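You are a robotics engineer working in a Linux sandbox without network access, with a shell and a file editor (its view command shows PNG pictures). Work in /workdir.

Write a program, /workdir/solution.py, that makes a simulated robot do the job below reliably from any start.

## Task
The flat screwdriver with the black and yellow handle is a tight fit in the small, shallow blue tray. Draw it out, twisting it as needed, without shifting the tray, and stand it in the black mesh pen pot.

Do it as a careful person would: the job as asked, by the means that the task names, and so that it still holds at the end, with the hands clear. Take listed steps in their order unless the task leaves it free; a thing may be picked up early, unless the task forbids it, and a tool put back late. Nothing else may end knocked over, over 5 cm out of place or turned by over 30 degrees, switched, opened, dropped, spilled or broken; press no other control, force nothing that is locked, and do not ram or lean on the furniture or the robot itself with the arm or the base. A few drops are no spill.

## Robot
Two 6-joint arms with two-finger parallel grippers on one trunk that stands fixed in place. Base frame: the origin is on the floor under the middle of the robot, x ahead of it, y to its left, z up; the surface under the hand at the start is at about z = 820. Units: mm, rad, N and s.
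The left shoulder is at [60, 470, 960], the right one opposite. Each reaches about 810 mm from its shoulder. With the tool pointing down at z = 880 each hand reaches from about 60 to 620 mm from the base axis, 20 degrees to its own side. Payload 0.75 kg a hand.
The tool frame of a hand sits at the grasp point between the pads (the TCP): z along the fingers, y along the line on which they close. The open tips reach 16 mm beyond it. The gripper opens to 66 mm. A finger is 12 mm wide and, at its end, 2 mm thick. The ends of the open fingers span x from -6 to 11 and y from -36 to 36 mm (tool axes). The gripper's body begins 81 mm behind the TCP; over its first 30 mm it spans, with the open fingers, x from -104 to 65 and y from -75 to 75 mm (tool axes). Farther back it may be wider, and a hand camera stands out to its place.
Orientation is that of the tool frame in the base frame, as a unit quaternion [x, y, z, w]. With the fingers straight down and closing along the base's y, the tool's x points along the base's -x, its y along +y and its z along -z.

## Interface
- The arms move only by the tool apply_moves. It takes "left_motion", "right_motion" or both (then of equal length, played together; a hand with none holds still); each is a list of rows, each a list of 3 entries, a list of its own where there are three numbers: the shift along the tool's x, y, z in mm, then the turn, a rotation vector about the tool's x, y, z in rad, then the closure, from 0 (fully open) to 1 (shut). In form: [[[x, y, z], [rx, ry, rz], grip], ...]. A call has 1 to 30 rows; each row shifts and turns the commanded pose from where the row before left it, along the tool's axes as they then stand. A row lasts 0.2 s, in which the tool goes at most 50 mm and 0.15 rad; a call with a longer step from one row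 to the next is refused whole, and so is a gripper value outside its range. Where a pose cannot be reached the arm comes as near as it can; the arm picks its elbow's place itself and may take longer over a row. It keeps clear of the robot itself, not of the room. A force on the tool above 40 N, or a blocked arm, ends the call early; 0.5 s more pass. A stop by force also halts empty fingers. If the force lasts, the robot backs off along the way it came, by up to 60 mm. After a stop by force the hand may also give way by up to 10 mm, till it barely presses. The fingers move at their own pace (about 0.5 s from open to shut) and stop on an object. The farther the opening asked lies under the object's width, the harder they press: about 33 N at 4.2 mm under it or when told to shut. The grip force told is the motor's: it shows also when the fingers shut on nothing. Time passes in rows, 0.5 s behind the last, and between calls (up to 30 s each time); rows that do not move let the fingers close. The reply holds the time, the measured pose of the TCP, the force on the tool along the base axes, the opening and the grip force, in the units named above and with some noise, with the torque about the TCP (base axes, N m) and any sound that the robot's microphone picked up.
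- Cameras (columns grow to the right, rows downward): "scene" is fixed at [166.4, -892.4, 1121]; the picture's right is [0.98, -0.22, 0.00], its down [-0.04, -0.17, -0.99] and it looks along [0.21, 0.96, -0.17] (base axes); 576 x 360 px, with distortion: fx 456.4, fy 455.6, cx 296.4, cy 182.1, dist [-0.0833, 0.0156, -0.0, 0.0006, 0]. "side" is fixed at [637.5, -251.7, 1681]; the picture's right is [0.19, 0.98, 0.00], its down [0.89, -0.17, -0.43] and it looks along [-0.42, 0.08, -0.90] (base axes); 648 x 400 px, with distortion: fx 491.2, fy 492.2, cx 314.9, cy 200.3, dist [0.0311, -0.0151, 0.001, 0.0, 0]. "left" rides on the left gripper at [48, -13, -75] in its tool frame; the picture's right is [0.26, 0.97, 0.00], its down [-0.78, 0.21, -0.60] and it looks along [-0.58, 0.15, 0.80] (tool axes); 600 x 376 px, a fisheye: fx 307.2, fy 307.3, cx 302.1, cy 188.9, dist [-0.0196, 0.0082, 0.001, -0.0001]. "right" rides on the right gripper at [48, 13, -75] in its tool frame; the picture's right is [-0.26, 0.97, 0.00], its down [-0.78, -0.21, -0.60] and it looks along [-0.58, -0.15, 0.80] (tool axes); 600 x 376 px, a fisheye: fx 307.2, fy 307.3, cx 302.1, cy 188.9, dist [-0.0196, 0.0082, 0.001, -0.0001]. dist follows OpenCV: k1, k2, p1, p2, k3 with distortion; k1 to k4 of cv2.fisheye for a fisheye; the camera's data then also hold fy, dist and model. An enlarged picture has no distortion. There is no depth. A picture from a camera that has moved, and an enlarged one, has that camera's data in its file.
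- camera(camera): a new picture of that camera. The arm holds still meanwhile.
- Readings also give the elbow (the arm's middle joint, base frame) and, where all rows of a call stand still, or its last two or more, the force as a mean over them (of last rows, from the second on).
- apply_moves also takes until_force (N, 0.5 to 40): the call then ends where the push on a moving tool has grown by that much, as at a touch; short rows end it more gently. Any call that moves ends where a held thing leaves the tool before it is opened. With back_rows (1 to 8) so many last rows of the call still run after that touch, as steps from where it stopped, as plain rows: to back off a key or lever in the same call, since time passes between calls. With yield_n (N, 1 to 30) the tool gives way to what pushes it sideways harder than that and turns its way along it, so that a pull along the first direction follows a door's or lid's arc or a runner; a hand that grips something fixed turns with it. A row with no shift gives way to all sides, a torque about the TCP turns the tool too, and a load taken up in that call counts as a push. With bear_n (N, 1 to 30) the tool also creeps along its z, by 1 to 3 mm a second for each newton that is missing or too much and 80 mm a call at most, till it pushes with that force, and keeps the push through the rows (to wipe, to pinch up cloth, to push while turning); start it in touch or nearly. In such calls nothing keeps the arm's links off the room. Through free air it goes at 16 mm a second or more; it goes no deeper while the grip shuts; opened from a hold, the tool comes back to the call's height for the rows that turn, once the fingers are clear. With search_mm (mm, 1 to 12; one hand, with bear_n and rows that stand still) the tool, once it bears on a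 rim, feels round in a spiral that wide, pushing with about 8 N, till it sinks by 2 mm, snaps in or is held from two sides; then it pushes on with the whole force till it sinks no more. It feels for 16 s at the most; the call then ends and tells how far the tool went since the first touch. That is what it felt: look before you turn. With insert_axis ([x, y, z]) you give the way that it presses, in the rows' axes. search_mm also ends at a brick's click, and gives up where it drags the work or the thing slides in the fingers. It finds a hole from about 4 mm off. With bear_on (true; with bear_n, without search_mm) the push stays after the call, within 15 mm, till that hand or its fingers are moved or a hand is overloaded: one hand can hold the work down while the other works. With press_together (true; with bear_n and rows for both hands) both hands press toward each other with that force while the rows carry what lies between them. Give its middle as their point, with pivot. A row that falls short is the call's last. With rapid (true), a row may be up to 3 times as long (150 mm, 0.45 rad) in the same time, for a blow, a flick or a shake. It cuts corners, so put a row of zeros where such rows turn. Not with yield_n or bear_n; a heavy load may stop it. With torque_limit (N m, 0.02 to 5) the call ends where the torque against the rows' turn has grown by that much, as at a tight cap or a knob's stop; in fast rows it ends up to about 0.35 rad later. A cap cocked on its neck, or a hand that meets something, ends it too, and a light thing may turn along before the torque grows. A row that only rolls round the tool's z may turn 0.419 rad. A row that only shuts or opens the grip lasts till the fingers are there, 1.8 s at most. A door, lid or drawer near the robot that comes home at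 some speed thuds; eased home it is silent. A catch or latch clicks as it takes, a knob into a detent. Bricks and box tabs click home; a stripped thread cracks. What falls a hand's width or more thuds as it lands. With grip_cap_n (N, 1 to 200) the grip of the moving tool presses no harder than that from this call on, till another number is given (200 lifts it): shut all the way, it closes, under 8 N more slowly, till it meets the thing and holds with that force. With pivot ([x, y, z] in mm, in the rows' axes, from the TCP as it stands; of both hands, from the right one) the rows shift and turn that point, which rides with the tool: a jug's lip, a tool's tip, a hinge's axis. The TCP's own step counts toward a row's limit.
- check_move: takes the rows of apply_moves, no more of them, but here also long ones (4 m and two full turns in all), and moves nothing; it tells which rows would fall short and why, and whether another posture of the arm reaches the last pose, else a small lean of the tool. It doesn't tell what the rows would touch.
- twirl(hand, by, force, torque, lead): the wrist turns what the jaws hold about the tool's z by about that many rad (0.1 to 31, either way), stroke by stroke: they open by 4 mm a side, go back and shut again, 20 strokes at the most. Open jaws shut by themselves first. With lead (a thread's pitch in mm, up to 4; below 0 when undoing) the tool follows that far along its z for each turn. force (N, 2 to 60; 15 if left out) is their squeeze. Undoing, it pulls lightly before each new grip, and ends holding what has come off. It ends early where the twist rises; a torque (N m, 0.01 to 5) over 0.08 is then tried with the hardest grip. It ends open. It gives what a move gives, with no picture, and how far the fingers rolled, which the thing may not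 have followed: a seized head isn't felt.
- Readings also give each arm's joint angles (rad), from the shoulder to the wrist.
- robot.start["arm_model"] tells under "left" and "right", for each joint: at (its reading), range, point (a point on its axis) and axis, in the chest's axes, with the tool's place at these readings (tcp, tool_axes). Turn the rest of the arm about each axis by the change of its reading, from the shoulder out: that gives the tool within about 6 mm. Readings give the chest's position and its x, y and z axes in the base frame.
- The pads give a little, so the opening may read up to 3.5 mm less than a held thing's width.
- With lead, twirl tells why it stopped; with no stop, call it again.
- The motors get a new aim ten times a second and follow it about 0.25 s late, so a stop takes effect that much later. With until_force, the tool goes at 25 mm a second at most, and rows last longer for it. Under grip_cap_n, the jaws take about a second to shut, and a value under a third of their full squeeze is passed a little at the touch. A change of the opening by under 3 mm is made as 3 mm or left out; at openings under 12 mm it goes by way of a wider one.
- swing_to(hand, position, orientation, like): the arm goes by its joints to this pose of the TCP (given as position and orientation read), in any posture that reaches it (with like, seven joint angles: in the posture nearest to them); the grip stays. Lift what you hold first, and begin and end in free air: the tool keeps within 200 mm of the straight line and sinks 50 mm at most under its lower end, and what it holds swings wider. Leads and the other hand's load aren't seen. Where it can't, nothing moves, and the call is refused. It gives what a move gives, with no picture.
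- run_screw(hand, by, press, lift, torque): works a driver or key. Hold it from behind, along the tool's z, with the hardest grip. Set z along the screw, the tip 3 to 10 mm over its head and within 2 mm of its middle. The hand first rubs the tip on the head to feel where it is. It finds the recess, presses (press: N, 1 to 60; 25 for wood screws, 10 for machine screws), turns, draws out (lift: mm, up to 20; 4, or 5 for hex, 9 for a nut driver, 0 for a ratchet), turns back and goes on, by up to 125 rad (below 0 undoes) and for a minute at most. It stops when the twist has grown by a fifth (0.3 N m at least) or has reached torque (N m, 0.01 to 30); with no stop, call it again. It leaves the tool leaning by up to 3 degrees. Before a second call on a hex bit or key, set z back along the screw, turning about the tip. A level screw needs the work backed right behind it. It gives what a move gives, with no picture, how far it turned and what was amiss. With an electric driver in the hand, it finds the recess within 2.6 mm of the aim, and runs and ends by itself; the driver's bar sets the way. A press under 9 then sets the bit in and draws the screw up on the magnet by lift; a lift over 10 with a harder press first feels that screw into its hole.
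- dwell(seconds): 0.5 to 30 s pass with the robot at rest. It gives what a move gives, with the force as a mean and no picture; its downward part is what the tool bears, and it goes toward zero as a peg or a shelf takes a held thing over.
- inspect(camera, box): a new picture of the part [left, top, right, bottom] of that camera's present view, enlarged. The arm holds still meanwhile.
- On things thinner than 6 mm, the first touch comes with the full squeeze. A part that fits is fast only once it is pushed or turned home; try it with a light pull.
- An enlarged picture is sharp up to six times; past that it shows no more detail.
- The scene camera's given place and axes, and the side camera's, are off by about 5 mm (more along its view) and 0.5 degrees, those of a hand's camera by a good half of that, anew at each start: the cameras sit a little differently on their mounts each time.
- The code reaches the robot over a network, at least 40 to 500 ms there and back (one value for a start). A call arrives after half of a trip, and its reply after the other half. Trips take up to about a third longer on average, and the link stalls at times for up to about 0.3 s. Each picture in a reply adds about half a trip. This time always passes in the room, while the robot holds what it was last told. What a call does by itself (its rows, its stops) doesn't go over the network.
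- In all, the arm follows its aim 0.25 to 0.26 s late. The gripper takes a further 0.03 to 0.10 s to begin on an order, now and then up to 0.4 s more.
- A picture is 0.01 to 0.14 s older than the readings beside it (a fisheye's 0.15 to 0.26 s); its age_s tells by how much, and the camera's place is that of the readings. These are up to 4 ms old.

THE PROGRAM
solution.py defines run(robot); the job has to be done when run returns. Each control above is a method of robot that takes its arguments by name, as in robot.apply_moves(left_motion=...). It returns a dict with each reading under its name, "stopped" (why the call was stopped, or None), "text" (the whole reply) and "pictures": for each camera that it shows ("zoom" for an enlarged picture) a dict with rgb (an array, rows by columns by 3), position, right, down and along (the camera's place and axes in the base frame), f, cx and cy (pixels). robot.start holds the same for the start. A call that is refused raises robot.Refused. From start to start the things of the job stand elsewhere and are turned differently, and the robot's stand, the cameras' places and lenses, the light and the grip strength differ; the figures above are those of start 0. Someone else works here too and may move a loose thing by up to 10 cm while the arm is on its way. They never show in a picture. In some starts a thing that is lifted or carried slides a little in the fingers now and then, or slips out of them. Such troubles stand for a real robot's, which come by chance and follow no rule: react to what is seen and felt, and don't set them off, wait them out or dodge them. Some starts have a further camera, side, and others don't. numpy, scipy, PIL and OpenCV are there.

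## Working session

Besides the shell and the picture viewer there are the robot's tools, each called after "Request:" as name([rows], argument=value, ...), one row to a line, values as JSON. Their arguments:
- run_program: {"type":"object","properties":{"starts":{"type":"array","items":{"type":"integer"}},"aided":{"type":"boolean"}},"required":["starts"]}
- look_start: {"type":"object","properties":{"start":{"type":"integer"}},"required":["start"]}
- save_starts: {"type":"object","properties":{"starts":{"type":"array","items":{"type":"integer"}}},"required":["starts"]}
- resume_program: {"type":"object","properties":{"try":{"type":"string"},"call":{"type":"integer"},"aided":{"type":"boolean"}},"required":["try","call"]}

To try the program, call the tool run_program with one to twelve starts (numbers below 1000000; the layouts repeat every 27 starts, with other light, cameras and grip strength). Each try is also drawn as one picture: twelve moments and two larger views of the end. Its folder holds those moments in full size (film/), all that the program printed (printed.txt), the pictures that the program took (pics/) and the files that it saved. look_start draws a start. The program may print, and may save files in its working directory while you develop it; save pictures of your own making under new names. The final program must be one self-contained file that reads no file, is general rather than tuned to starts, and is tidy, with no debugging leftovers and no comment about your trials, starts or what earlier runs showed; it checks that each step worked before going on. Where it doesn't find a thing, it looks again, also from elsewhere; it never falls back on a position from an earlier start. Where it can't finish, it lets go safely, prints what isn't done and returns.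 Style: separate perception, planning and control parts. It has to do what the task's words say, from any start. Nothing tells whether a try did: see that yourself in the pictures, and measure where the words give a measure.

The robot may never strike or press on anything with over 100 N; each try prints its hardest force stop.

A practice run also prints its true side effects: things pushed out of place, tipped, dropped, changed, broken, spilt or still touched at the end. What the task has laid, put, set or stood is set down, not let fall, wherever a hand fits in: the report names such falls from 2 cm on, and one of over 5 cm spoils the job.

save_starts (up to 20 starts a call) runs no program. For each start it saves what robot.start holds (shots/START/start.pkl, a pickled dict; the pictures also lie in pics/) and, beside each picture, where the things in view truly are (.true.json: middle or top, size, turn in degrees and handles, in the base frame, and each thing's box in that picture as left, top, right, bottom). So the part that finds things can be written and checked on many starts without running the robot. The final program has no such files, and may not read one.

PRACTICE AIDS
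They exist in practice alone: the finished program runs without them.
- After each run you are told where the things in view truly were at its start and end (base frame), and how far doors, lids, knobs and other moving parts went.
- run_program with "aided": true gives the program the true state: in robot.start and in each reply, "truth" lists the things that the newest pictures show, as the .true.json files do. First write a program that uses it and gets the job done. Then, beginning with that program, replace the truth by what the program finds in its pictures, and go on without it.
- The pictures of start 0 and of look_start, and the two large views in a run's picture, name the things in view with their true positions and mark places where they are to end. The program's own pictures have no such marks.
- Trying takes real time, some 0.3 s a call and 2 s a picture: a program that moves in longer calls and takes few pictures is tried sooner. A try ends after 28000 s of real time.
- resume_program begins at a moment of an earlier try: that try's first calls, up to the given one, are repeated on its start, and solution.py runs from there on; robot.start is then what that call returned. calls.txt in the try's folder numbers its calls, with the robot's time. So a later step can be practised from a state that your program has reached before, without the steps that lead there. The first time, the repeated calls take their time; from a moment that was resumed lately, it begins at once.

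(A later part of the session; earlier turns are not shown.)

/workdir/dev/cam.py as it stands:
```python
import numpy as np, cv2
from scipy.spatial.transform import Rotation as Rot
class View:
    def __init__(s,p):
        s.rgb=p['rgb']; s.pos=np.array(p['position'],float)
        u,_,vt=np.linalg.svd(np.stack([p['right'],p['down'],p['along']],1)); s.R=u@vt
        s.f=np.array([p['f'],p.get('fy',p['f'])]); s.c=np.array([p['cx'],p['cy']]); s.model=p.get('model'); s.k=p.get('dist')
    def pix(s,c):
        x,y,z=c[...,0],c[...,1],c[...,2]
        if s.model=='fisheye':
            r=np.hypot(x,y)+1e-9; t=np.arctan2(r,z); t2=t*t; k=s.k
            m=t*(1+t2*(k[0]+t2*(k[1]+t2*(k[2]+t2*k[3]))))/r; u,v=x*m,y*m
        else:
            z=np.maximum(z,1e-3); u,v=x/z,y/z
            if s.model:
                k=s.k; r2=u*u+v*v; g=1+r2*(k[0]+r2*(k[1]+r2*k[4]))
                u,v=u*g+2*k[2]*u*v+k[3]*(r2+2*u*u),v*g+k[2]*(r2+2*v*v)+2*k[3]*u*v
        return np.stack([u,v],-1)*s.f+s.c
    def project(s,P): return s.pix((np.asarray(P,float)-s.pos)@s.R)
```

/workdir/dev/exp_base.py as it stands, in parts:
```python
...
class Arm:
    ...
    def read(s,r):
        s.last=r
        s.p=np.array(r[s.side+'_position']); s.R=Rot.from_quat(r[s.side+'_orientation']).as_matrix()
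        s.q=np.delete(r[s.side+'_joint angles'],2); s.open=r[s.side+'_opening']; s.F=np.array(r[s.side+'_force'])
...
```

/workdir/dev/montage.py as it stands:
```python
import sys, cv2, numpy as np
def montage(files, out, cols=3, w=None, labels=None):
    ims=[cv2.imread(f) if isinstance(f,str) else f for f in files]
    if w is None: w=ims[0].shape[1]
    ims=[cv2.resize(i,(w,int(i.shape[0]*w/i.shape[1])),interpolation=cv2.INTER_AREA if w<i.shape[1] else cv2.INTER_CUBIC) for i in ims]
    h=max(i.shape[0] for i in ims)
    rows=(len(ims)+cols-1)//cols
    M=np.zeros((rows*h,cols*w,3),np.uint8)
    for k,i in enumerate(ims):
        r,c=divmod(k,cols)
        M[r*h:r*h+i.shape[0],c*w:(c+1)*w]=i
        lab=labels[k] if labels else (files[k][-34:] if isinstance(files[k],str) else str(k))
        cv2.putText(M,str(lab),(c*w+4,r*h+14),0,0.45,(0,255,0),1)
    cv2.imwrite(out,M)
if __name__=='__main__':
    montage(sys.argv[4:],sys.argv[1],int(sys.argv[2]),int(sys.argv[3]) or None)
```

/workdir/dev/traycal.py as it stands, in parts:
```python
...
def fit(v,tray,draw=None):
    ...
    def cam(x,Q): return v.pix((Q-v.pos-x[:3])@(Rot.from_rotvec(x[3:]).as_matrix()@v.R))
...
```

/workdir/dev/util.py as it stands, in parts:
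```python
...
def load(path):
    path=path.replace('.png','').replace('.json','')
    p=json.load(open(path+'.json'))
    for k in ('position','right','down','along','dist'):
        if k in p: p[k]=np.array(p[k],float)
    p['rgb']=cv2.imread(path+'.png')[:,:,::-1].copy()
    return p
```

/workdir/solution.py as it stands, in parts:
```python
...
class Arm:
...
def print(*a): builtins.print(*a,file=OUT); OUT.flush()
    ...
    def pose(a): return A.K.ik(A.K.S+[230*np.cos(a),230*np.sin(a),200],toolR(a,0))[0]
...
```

View /workdir/dev/m1.png

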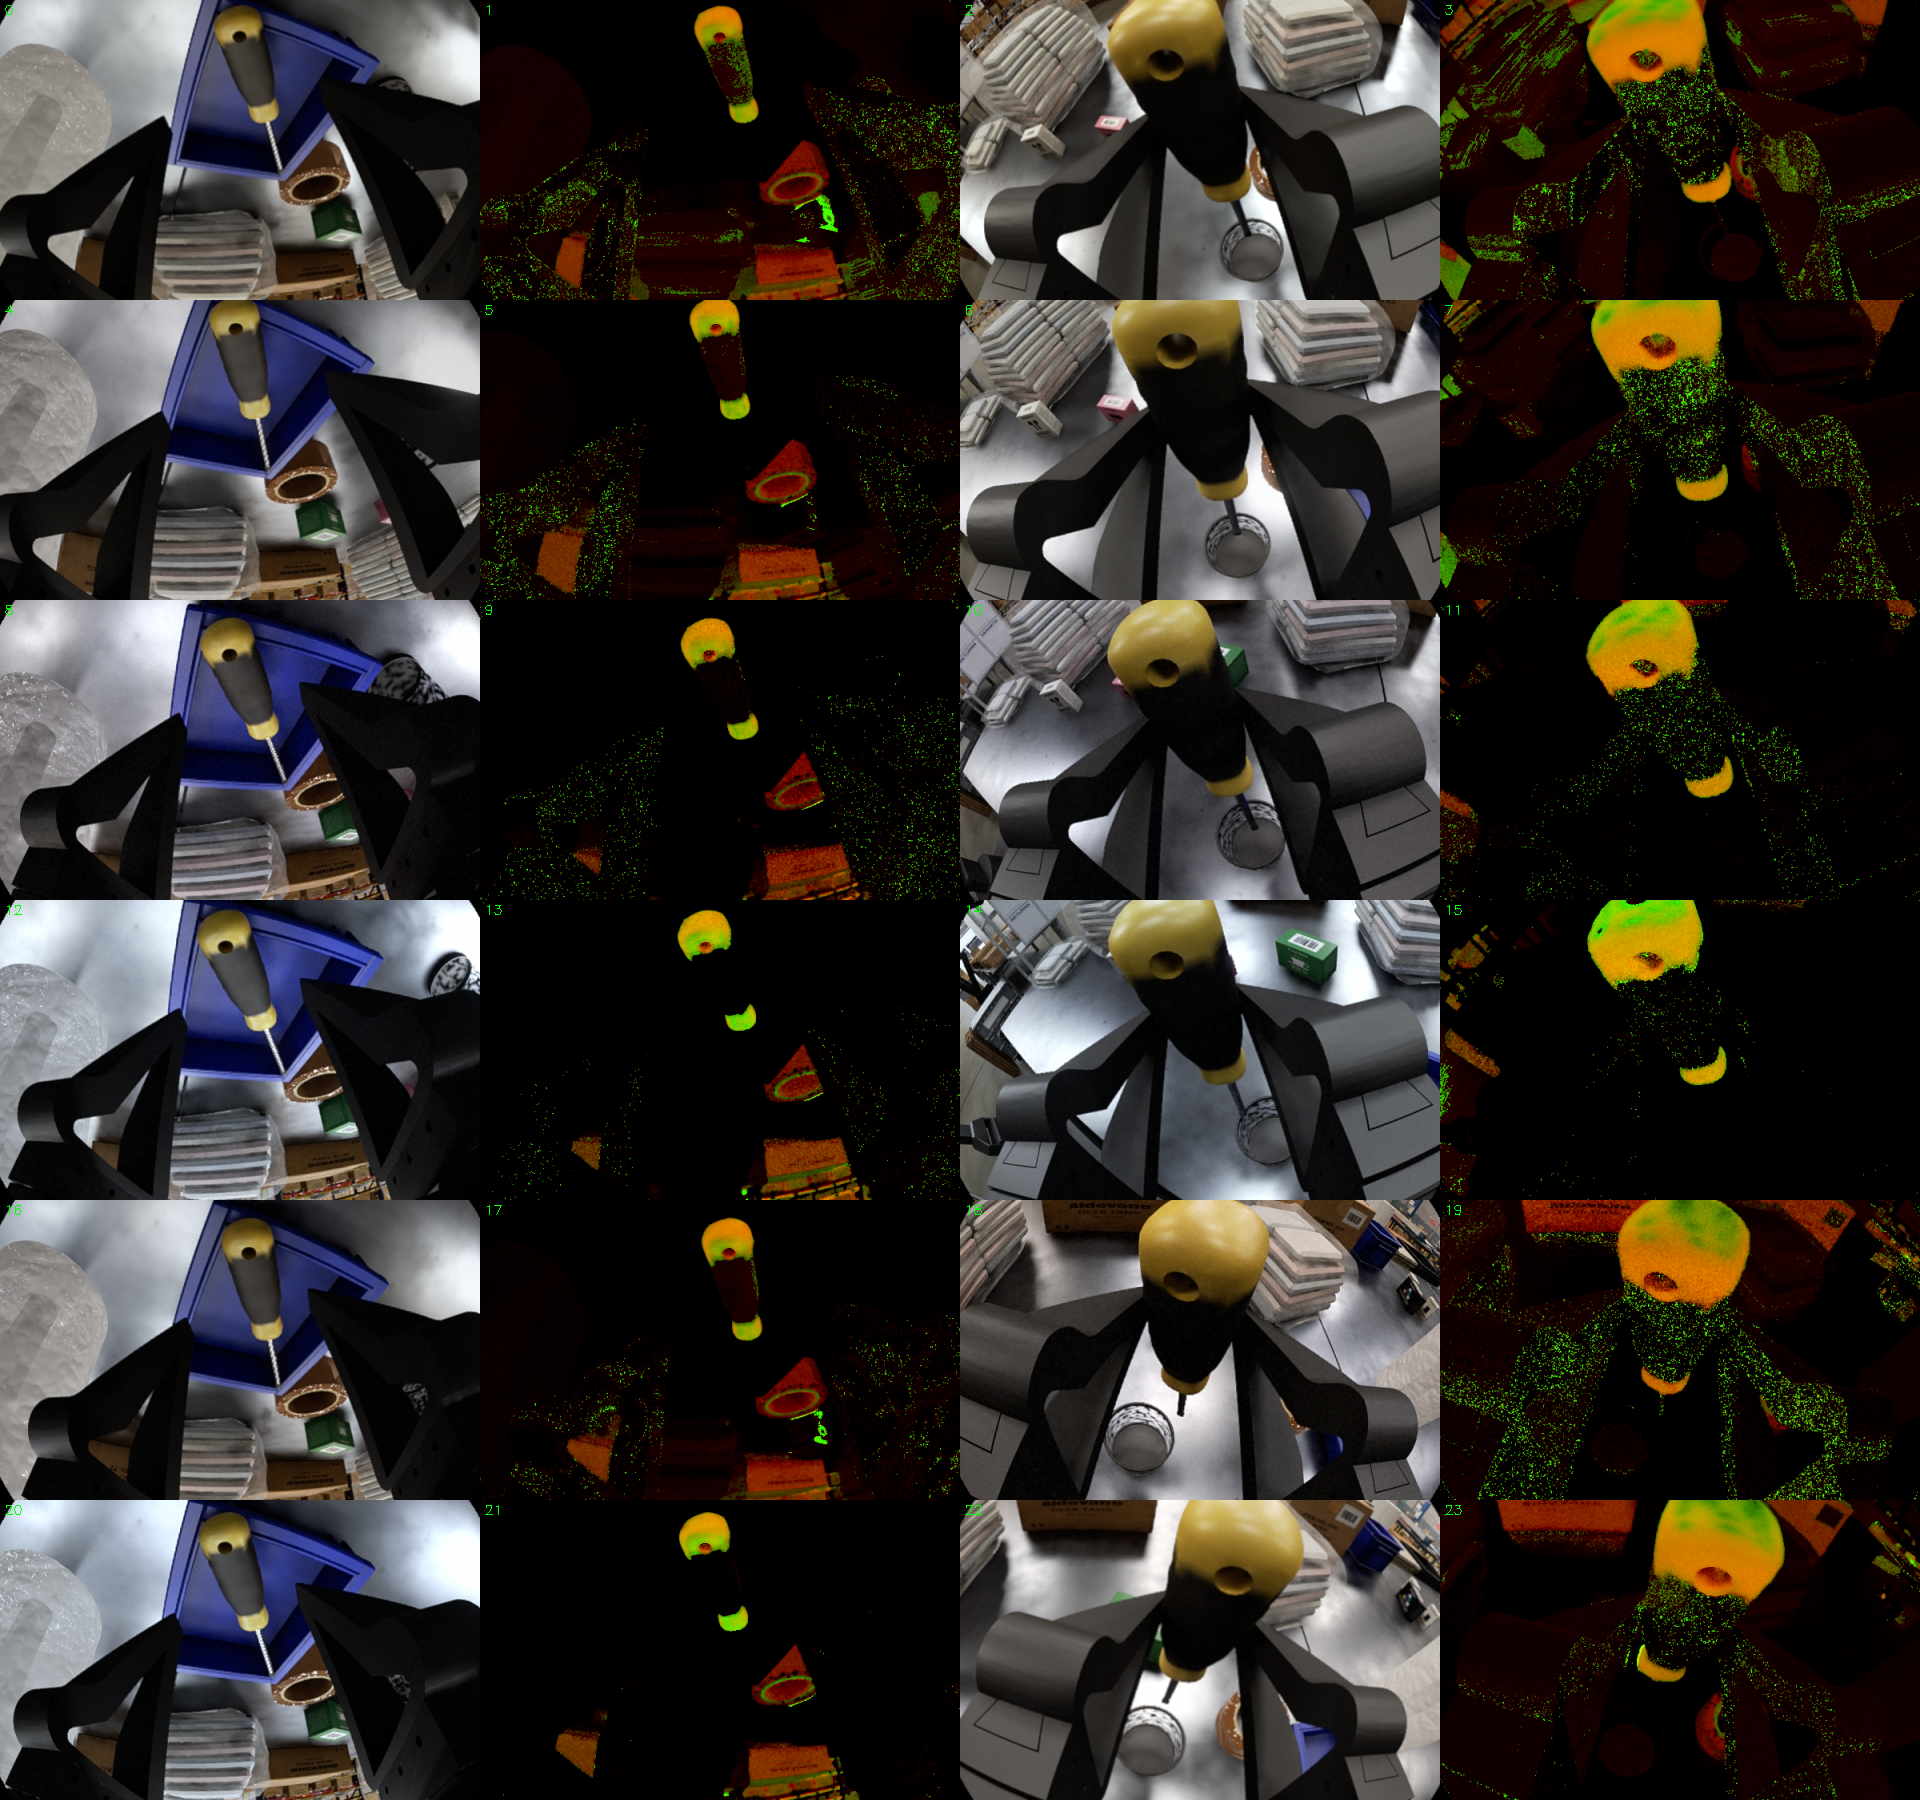

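```bash
cd /workdir && mkdir -p src && cat > src/a_common.py <<'E'
"""Takes the black and yellow screwdriver out of the blue tray and stands it, tip down, in the mesh pen pot.

Perception finds the things in the pictures by fitting their shapes, planning chooses hands, poses and
paths from the arms' kinematics, and control moves the arms while it keeps looking through the hand cameras.
Lengths are in mm and angles in rad, in the base frame unless a name says otherwise.
"""
import itertools
from collections import namedtuple

import cv2
import numpy as np
from scipy import ndimage
from scipy.optimize import least_squares
from scipy.spatial.transform import Rotation

UP = np.array([0.0, 0.0, 1.0])
TABLE_Z = 820.0
WORK_AREA = ((180.0, 760.0), (-480.0, 520.0))

# The screwdriver, measured along its axis from the butt of the handle.
DRIVER_LENGTH = 214.0
HANDLE_STATIONS = np.array([0.0, 1.0, 3.0, 6.0, 10.0, 15.0, 40.0, 58.0, 68.0, 76.0, 82.0, 90.0, 96.0, 100.0, 103.0, 104.0])
HANDLE_RADII = np.array([5.0, 9.0, 13.0, 15.7, 16.8, 17.2, 17.0, 16.5, 14.9, 13.3, 12.9, 13.6, 14.0, 13.2, 10.5, 7.0])
CAP_END, COLLAR_START = 15.5, 81.0
CAP_MIDDLE, COLLAR_MIDDLE = 8.0, 92.0
HANDLE_RADIUS = 16.0

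TRAY_HEIGHT = 50.0
POT_RADIUS, POT_INNER_RADIUS, POT_HEIGHT, POT_RING, POT_FLOOR = 40.0, 36.3, 98.0, 8.0, 4.0


def unit(v):
    v = np.asarray(v, float)
    return v / np.maximum(np.linalg.norm(v, axis=-1, keepdims=True), 1e-9)


def level(v):
    return np.asarray(v, float) * [1.0, 1.0, 0.0]


def heading(v):
    return float(np.arctan2(v[1], v[0]))


def bearing(angle):
    return np.array([np.cos(angle), np.sin(angle), 0.0])


def turn(rotvec):
    return Rotation.from_rotvec(rotvec).as_matrix()


def rotvec_of(matrix):
    return Rotation.from_matrix(matrix).as_rotvec()


def ramp(x, low, high):
    return np.clip((x - low) / (high - low), 0.0, 1.0)


class Pose(namedtuple("Pose", "position axes")):
    """A frame: its origin, and its axes as the columns of a matrix."""

    def to_base(self, points):
        return self.position + np.asarray(points, float) @ self.axes.T

    def to_local(self, points):
        return (np.asarray(points, float) - self.position) @ self.axes

    def shifted(self, offset):
        return Pose(self.position + offset, self.axes)


class Driver(namedtuple("Driver", "butt axis")):
    """The screwdriver: the butt of its handle and the direction from there to its tip."""

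    def at(self, station):
        return self.butt + np.multiply.outer(station, self.axis)

    @property
    def tip(self):
        return self.at(DRIVER_LENGTH)

    def seen_from(self, pose):
        return Driver(pose.to_local(self.butt), self.axis @ pose.axes)

    def carried_by(self, pose):
        return Driver(pose.to_base(self.butt), pose.axes @ self.axis)


E
cat > src/b_view.py <<'E'
# ---------------------------------------------------------------- perception


class View:
    """A picture together with its camera."""

    def __init__(self, picture, name):
        self.name = name
        self.rgb = np.asarray(picture["rgb"], np.float32)
        self.height, self.width = self.rgb.shape[:2]
        u, _, vt = np.linalg.svd(np.stack([picture["right"], picture["down"], picture["along"]], 1))
        self.pose = Pose(np.asarray(picture["position"], float), u @ vt)
        self.focal = np.array([picture["f"], picture.get("fy", picture["f"])], float)
        self.centre = np.array([picture["cx"], picture["cy"]], float)
        self.dist = np.asarray(picture.get("dist", np.zeros(5)), float)
        self.fisheye = picture.get("model") == "fisheye"
        self.colour = self._balanced()
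        self.yellow = self._yellowness()

    def _balanced(self):
        """The picture without its colour cast, judged from its grey parts."""
        sample = cv2.blur(self.rgb, (5, 5))[::4, ::4].reshape(-1, 3)
        top, low = sample.max(1), sample.min(1)
        grey = sample[(top > 35) & (top < 240) & (top - low < 0.2 * top)]
        if len(grey) < 100:
            return self.rgb
        return self.rgb / np.median(grey / grey.mean(1, keepdims=True), 0).astype(np.float32)

    def _yellowness(self):
        red, green, blue = cv2.split(cv2.GaussianBlur(self.colour, (0, 0), 0.6))
        saturation = (np.minimum(red, green) - blue) / (np.maximum(red, green) + 25.0)
        hue = (green - blue) / np.maximum(red - blue, 1.0)
        return ramp(saturation, 0.10, 0.24) * ramp(hue, 0.54, 0.64) * ramp(hue, 1.3, 1.1)

    def project(self, points):
        x, y, z = np.moveaxis(self.pose.to_local(points), -1, 0)
        k = self.dist
        if self.fisheye:
            radius = np.hypot(x, y) + 1e-9
            angle = np.minimum(np.arctan2(radius, z), 1.5)
            scale = angle * np.polyval([k[3], k[2], k[1], k[0], 1.0], angle**2) / radius
            u, v = x * scale, y * scale
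        else:
            x, y = np.clip([x, y] / np.maximum(z, 1e-3), -1.2, 1.2)
            r2 = x * x + y * y
            scale = np.polyval([k[4], k[1], k[0], 1.0], r2)
            u = x * scale + 2 * k[2] * x * y + k[3] * (r2 + 2 * x * x)
            v = y * scale + 2 * k[3] * x * y + k[2] * (r2 + 2 * y * y)
        return np.stack([u, v], -1) * self.focal + self.centre

    def rays(self, pixels):
        """Unit directions of the given pixels."""
        flat = ((np.asarray(pixels, float) - self.centre) / self.focal).reshape(-1, 1, 2)
        if self.fisheye:
            flat = cv2.fisheye.undistortPoints(flat, np.eye(3), self.dist[:4])
        else:
            flat = cv2.undistortPoints(flat, np.eye(3), self.dist)
        local = np.concatenate([flat.reshape(-1, 2), np.ones((len(flat), 1))], 1)
        return unit(local @ self.pose.axes.T)

    def on_level(self, pixels, z):
        """Where the given pixels meet the level plane at height z."""
        rays = self.rays(pixels)
        return self.pose.position + rays * ((z - self.pose.position[2]) / np.minimum(rays[:, 2:], -1e-3))

    def contains(self, pixels, margin=1):
        return np.all((pixels >= margin) & (pixels <= [self.width - 1 - margin, self.height - 1 - margin]), -1)

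    def pixels_per_mm(self, point):
        return self.focal[0] / np.linalg.norm(point - self.pose.position)


def sample(image, pixels):
    return ndimage.map_coordinates(image, [pixels[..., 1], pixels[..., 0]], order=1, mode="nearest")


E
cat > src/c_driver.py <<'E'
def render_yellow(origin, rays, driver, girth, blur):
    """How yellow each ray would look if the handle, its radii scaled by girth, lay as given."""
    offset = origin - driver.butt
    along = rays @ driver.axis
    across = np.maximum(1.0 - along**2, 0.01)
    start = offset @ driver.axis
    nearest = -(rays @ offset - start * along) / across
    miss2 = np.maximum(offset @ offset - start**2 - nearest**2 * across, 0.0)
    depth = np.outer(np.sqrt(1.0 / across), np.linspace(-19.0, 19.0, 21))
    station = (start + nearest * along)[:, None] + depth * along[:, None]
    radial = np.sqrt(miss2[:, None] + depth**2 * across[:, None])
    outside = np.maximum(radial - girth * np.interp(station, HANDLE_STATIONS, HANDLE_RADII),
                         np.maximum(-station, station - HANDLE_STATIONS[-1]))
    rows = np.arange(len(rays))
    entered = outside < 0
    hit = entered.any(1)
    first = np.where(hit, entered.argmax(1), outside.argmin(1))
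    before = np.maximum(first - 1, 0)
    back = np.where(hit, -outside[rows, first] / np.maximum(outside[rows, before] - outside[rows, first], 1e-6), 0.0)
    met = station[rows, first] + np.clip(back, 0, 1) * (station[rows, before] - station[rows, first])
    band = ramp(np.maximum(CAP_END - met, met - COLLAR_START), -1.5 * blur, 1.5 * blur)
    return band * ramp(outside.min(1), blur, -blur)


def handle_pixels(view, driver, margin):
    """An even spread of pixels over the two yellow ends and what lies round them, with a weight each."""
    pixels, weights = [], []
    for station in (CAP_MIDDLE, COLLAR_MIDDLE):
        point = driver.at(station)
        radius = (HANDLE_RADIUS + 4.0 + margin) * view.pixels_per_mm(point)
        steps = np.linspace(-1.0, 1.0, 36)
        disc = np.stack(np.meshgrid(steps, steps), -1).reshape(-1, 2)
        patch = view.project(point) + 1.1 * radius * disc[np.hypot(*disc.T) <= 1.0]
        pixels.append(patch[view.contains(patch)])
    return np.concatenate(pixels)


def fit_driver(view, guess, place_sigma, pitch_sigma, girth=1.0, girth_sigma=0.03):
    """Fits the handle's yellow ends to the picture. Gives the screwdriver and the overlap reached, 0 to 1."""
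    middle = guess.at(50.0)
    side = unit(np.cross(UP, guess.axis) if abs(guess.axis[2]) < 0.9 else view.pose.axes[:, 0])
    normal = unit(np.cross(guess.axis, side))
    side = np.cross(normal, guess.axis)
    sigma = np.array([*place_sigma, 0.3, pitch_sigma, girth_sigma])

    def decode(x):
        axis = unit(guess.axis + x[3] * side + x[4] * normal)
        return Driver(middle + x[:3] - 50.0 * axis, axis), girth + x[5]

    x = np.zeros(6)
    scale = view.pixels_per_mm(middle)
    for blur, margin in ((5.0, 14.0), (2.5, 7.0), (max(1.0, 1.2 / scale), 3.0)):
        pixels = handle_pixels(view, decode(x)[0], margin)
        if len(pixels) < 200:
            return guess, 0.0
        seen = sample(cv2.GaussianBlur(view.yellow, (0, 0), max(0.45 * blur * scale, 0.3)), pixels)
        rays = view.rays(pixels)

        def misfit(x):
            return np.concatenate([render_yellow(view.pose.position, rays, *decode(x), blur) - seen, x / sigma])

        steps = np.array([1.0, 1.0, 1.0, 0.01, 0.01, 0.02]) * blur * 0.3
        for _ in range(8):
            error = misfit(x)
            slopes = np.stack([(misfit(x + d) - error) / h for d, h in zip(np.diag(steps), steps)], 1)
            change = np.linalg.lstsq(slopes, -error, rcond=None)[0]
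            x = x + change / max(1.0, np.abs(change / steps).max() / 8.0)
            if np.abs(change / steps).max() < 0.4:
                break
    driver, girth = decode(x)
    drawn = render_yellow(view.pose.position, rays, driver, girth, blur)
    fit_driver.girth = girth
    return driver, float(np.minimum(drawn, seen).sum() / max(np.maximum(drawn, seen).sum(), 1.0))


E
cat > dev/t_driver.py <<'E'
import sys,pickle,glob,time; sys.path.insert(0,'dev')
exec(''.join(open(f).read() for f in sorted(glob.glob('src/[abc]_*.py'))))
import traycal, cam
from montage import montage
np.set_printoptions(precision=1,suppress=True,linewidth=200)
def draw(v,d,g=1.0):
    im=v.rgb[:,:,::-1].astype(np.uint8).copy()
    yy,xx=np.mgrid[0:v.height,0:v.width]; px=np.stack([xx,yy],-1).reshape(-1,2)
    r=render_yellow(v.pose.position,v.rays(px),d,g,1.0).reshape(v.height,v.width)
    cv2.drawContours(im,cv2.findContours((r>.5).astype(np.uint8),cv2.RETR_LIST,cv2.CHAIN_APPROX_NONE)[0],-1,(0,0,255),1)
    for s in (130,170,214): cv2.circle(im,tuple(int(a) for a in v.project(d.at(s))),2,(0,255,0),-1)
    return im
if __name__=='__main__':
  ims=[];E=[]
  for f in sorted(glob.glob('runs/00[68]_start*/log.pkl')):
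    k=0
    for e in pickle.load(open(f,'rb')):
        if e['tag']!='app': continue
        k+=1
        x,n,r=traycal.fit(cam.View(e['pic']),e['truth']['parts tray'])
        v=View(e['pic'],'right'); v.pose=Pose(v.pose.position+x[:3],turn(x[3:])@v.pose.axes)
        t=e['truth']['flat screwdriver']; y=np.radians(t['yaw']); ax=unit([np.cos(y),np.sin(y),-0.09]); c=np.array(t['centre'])+[0,0,-3]
        g=Driver(c-107*ax,ax); t0=time.time()
        d,q=fit_driver(v,Driver(g.butt+np.random.randn(3)*3,ax),(30,30,30),0.2)
        F=np.stack([bearing(y),bearing(y+np.pi/2),UP],1); err=np.r_[(d.at(53)-np.array(t['centre']))@F,np.degrees([heading(d.axis)-y,np.arcsin(d.axis[2])]),100*fit_driver.girth]
        print(f[5:16],k,err,round(q,2),round(time.time()-t0,2)); E.append((k,err))
        if f[5:16] in('008_start0/','008_start12','008_start2/'): ims.append(draw(v,d,fit_driver.girth))
  for k in (1,2,3,4): A=np.array([e for j,e in E if j==k]); print(k,A.mean(0),A.std(0))
  montage(ims,'dev/m1.png',4,490)
E
python3 dev/t_driver.py | tail -n 24
```

```text
008_start17 1 [-47.9  -0.7 -12.8   0.5  -0.   99.3] 0.88 0.17
008_start17 2 [-51.7  -0.1  -7.2   0.2  -1.3  98.8] 0.87 0.17
008_start17 3 [-53.4  -0.6  -5.    0.4  -1.9  98.3] 0.86 0.09
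008_start17 4 [-54.6  -0.9  -3.8   0.4  -2.4  97.1] 0.84 0.15
008_start2/ 1 [-50.1  -0.6 -10.8   0.3   1.   99.4] 0.85 0.16
008_start2/ 2 [-52.9  -0.7  -6.2   0.4  -1.   98.8] 0.85 0.17
008_start2/ 3 [-53.6  -1.1  -5.5   0.6  -0.8  99.8] 0.83 0.07
008_start2/ 4 [-54.8  -1.3  -3.7   0.7  -2.1  98.7] 0.84 0.1
008_start21 1 [-48.   -1.2 -13.1   0.4   1.6 100.3] 0.84 0.18
008_start21 2 [-50.7  -0.7  -8.1   0.7  -0.2 100.9] 0.84 0.09
008_start21 3 [-53.5  -0.9  -5.    0.6  -1.2  98.9] 0.83 0.1
008_start21 4 [-53.8  -0.9  -3.8   0.7  -2.3  99.6] 0.84 0.13
008_start5/ 1 [-49.7  -0.7 -10.7   0.2   0.1  99. ] 0.85 0.17
008_start5/ 2 [-53.3  -0.7  -6.8   0.3  -1.4  98.2] 0.86 0.12
008_start5/ 3 [-54.4  -0.7  -3.9   0.2  -2.1  98.5] 0.85 0.09
008_start5/ 4 [-54.5  -1.2  -3.9   0.4  -2.1  98.3] 0.83 0.12
008_start7/ 1 [-48.4  -1.5 -11.3   0.5   0.2 100.4] 0.84 0.18
008_start7/ 2 [-52.4  -0.9  -7.2   0.4  -1.   99.4] 0.84 0.14
008_start7/ 3 [-53.4  -1.5  -5.5   0.7  -1.2  99.4] 0.83 0.12
008_start7/ 4 [-54.6  -0.3  -2.5   0.3  -2.8  99.7] 0.83 0.1
1 [-49.3  -0.9 -11.1   0.3   0.4  99.2] [1.2 0.3 1.8 0.1 0.9 0.7]
2 [-52.   -0.7  -7.    0.3  -1.   99. ] [0.8 0.3 0.7 0.2 0.5 0.8]
3 [-53.5  -0.9  -5.2   0.4  -1.5  98.9] [0.6 0.3 0.6 0.2 0.5 0.9]
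4 [-54.   -1.   -4.3   0.6  -2.   98.9] [0.8 0.3 1.  0.2 0.4 0.8]
```

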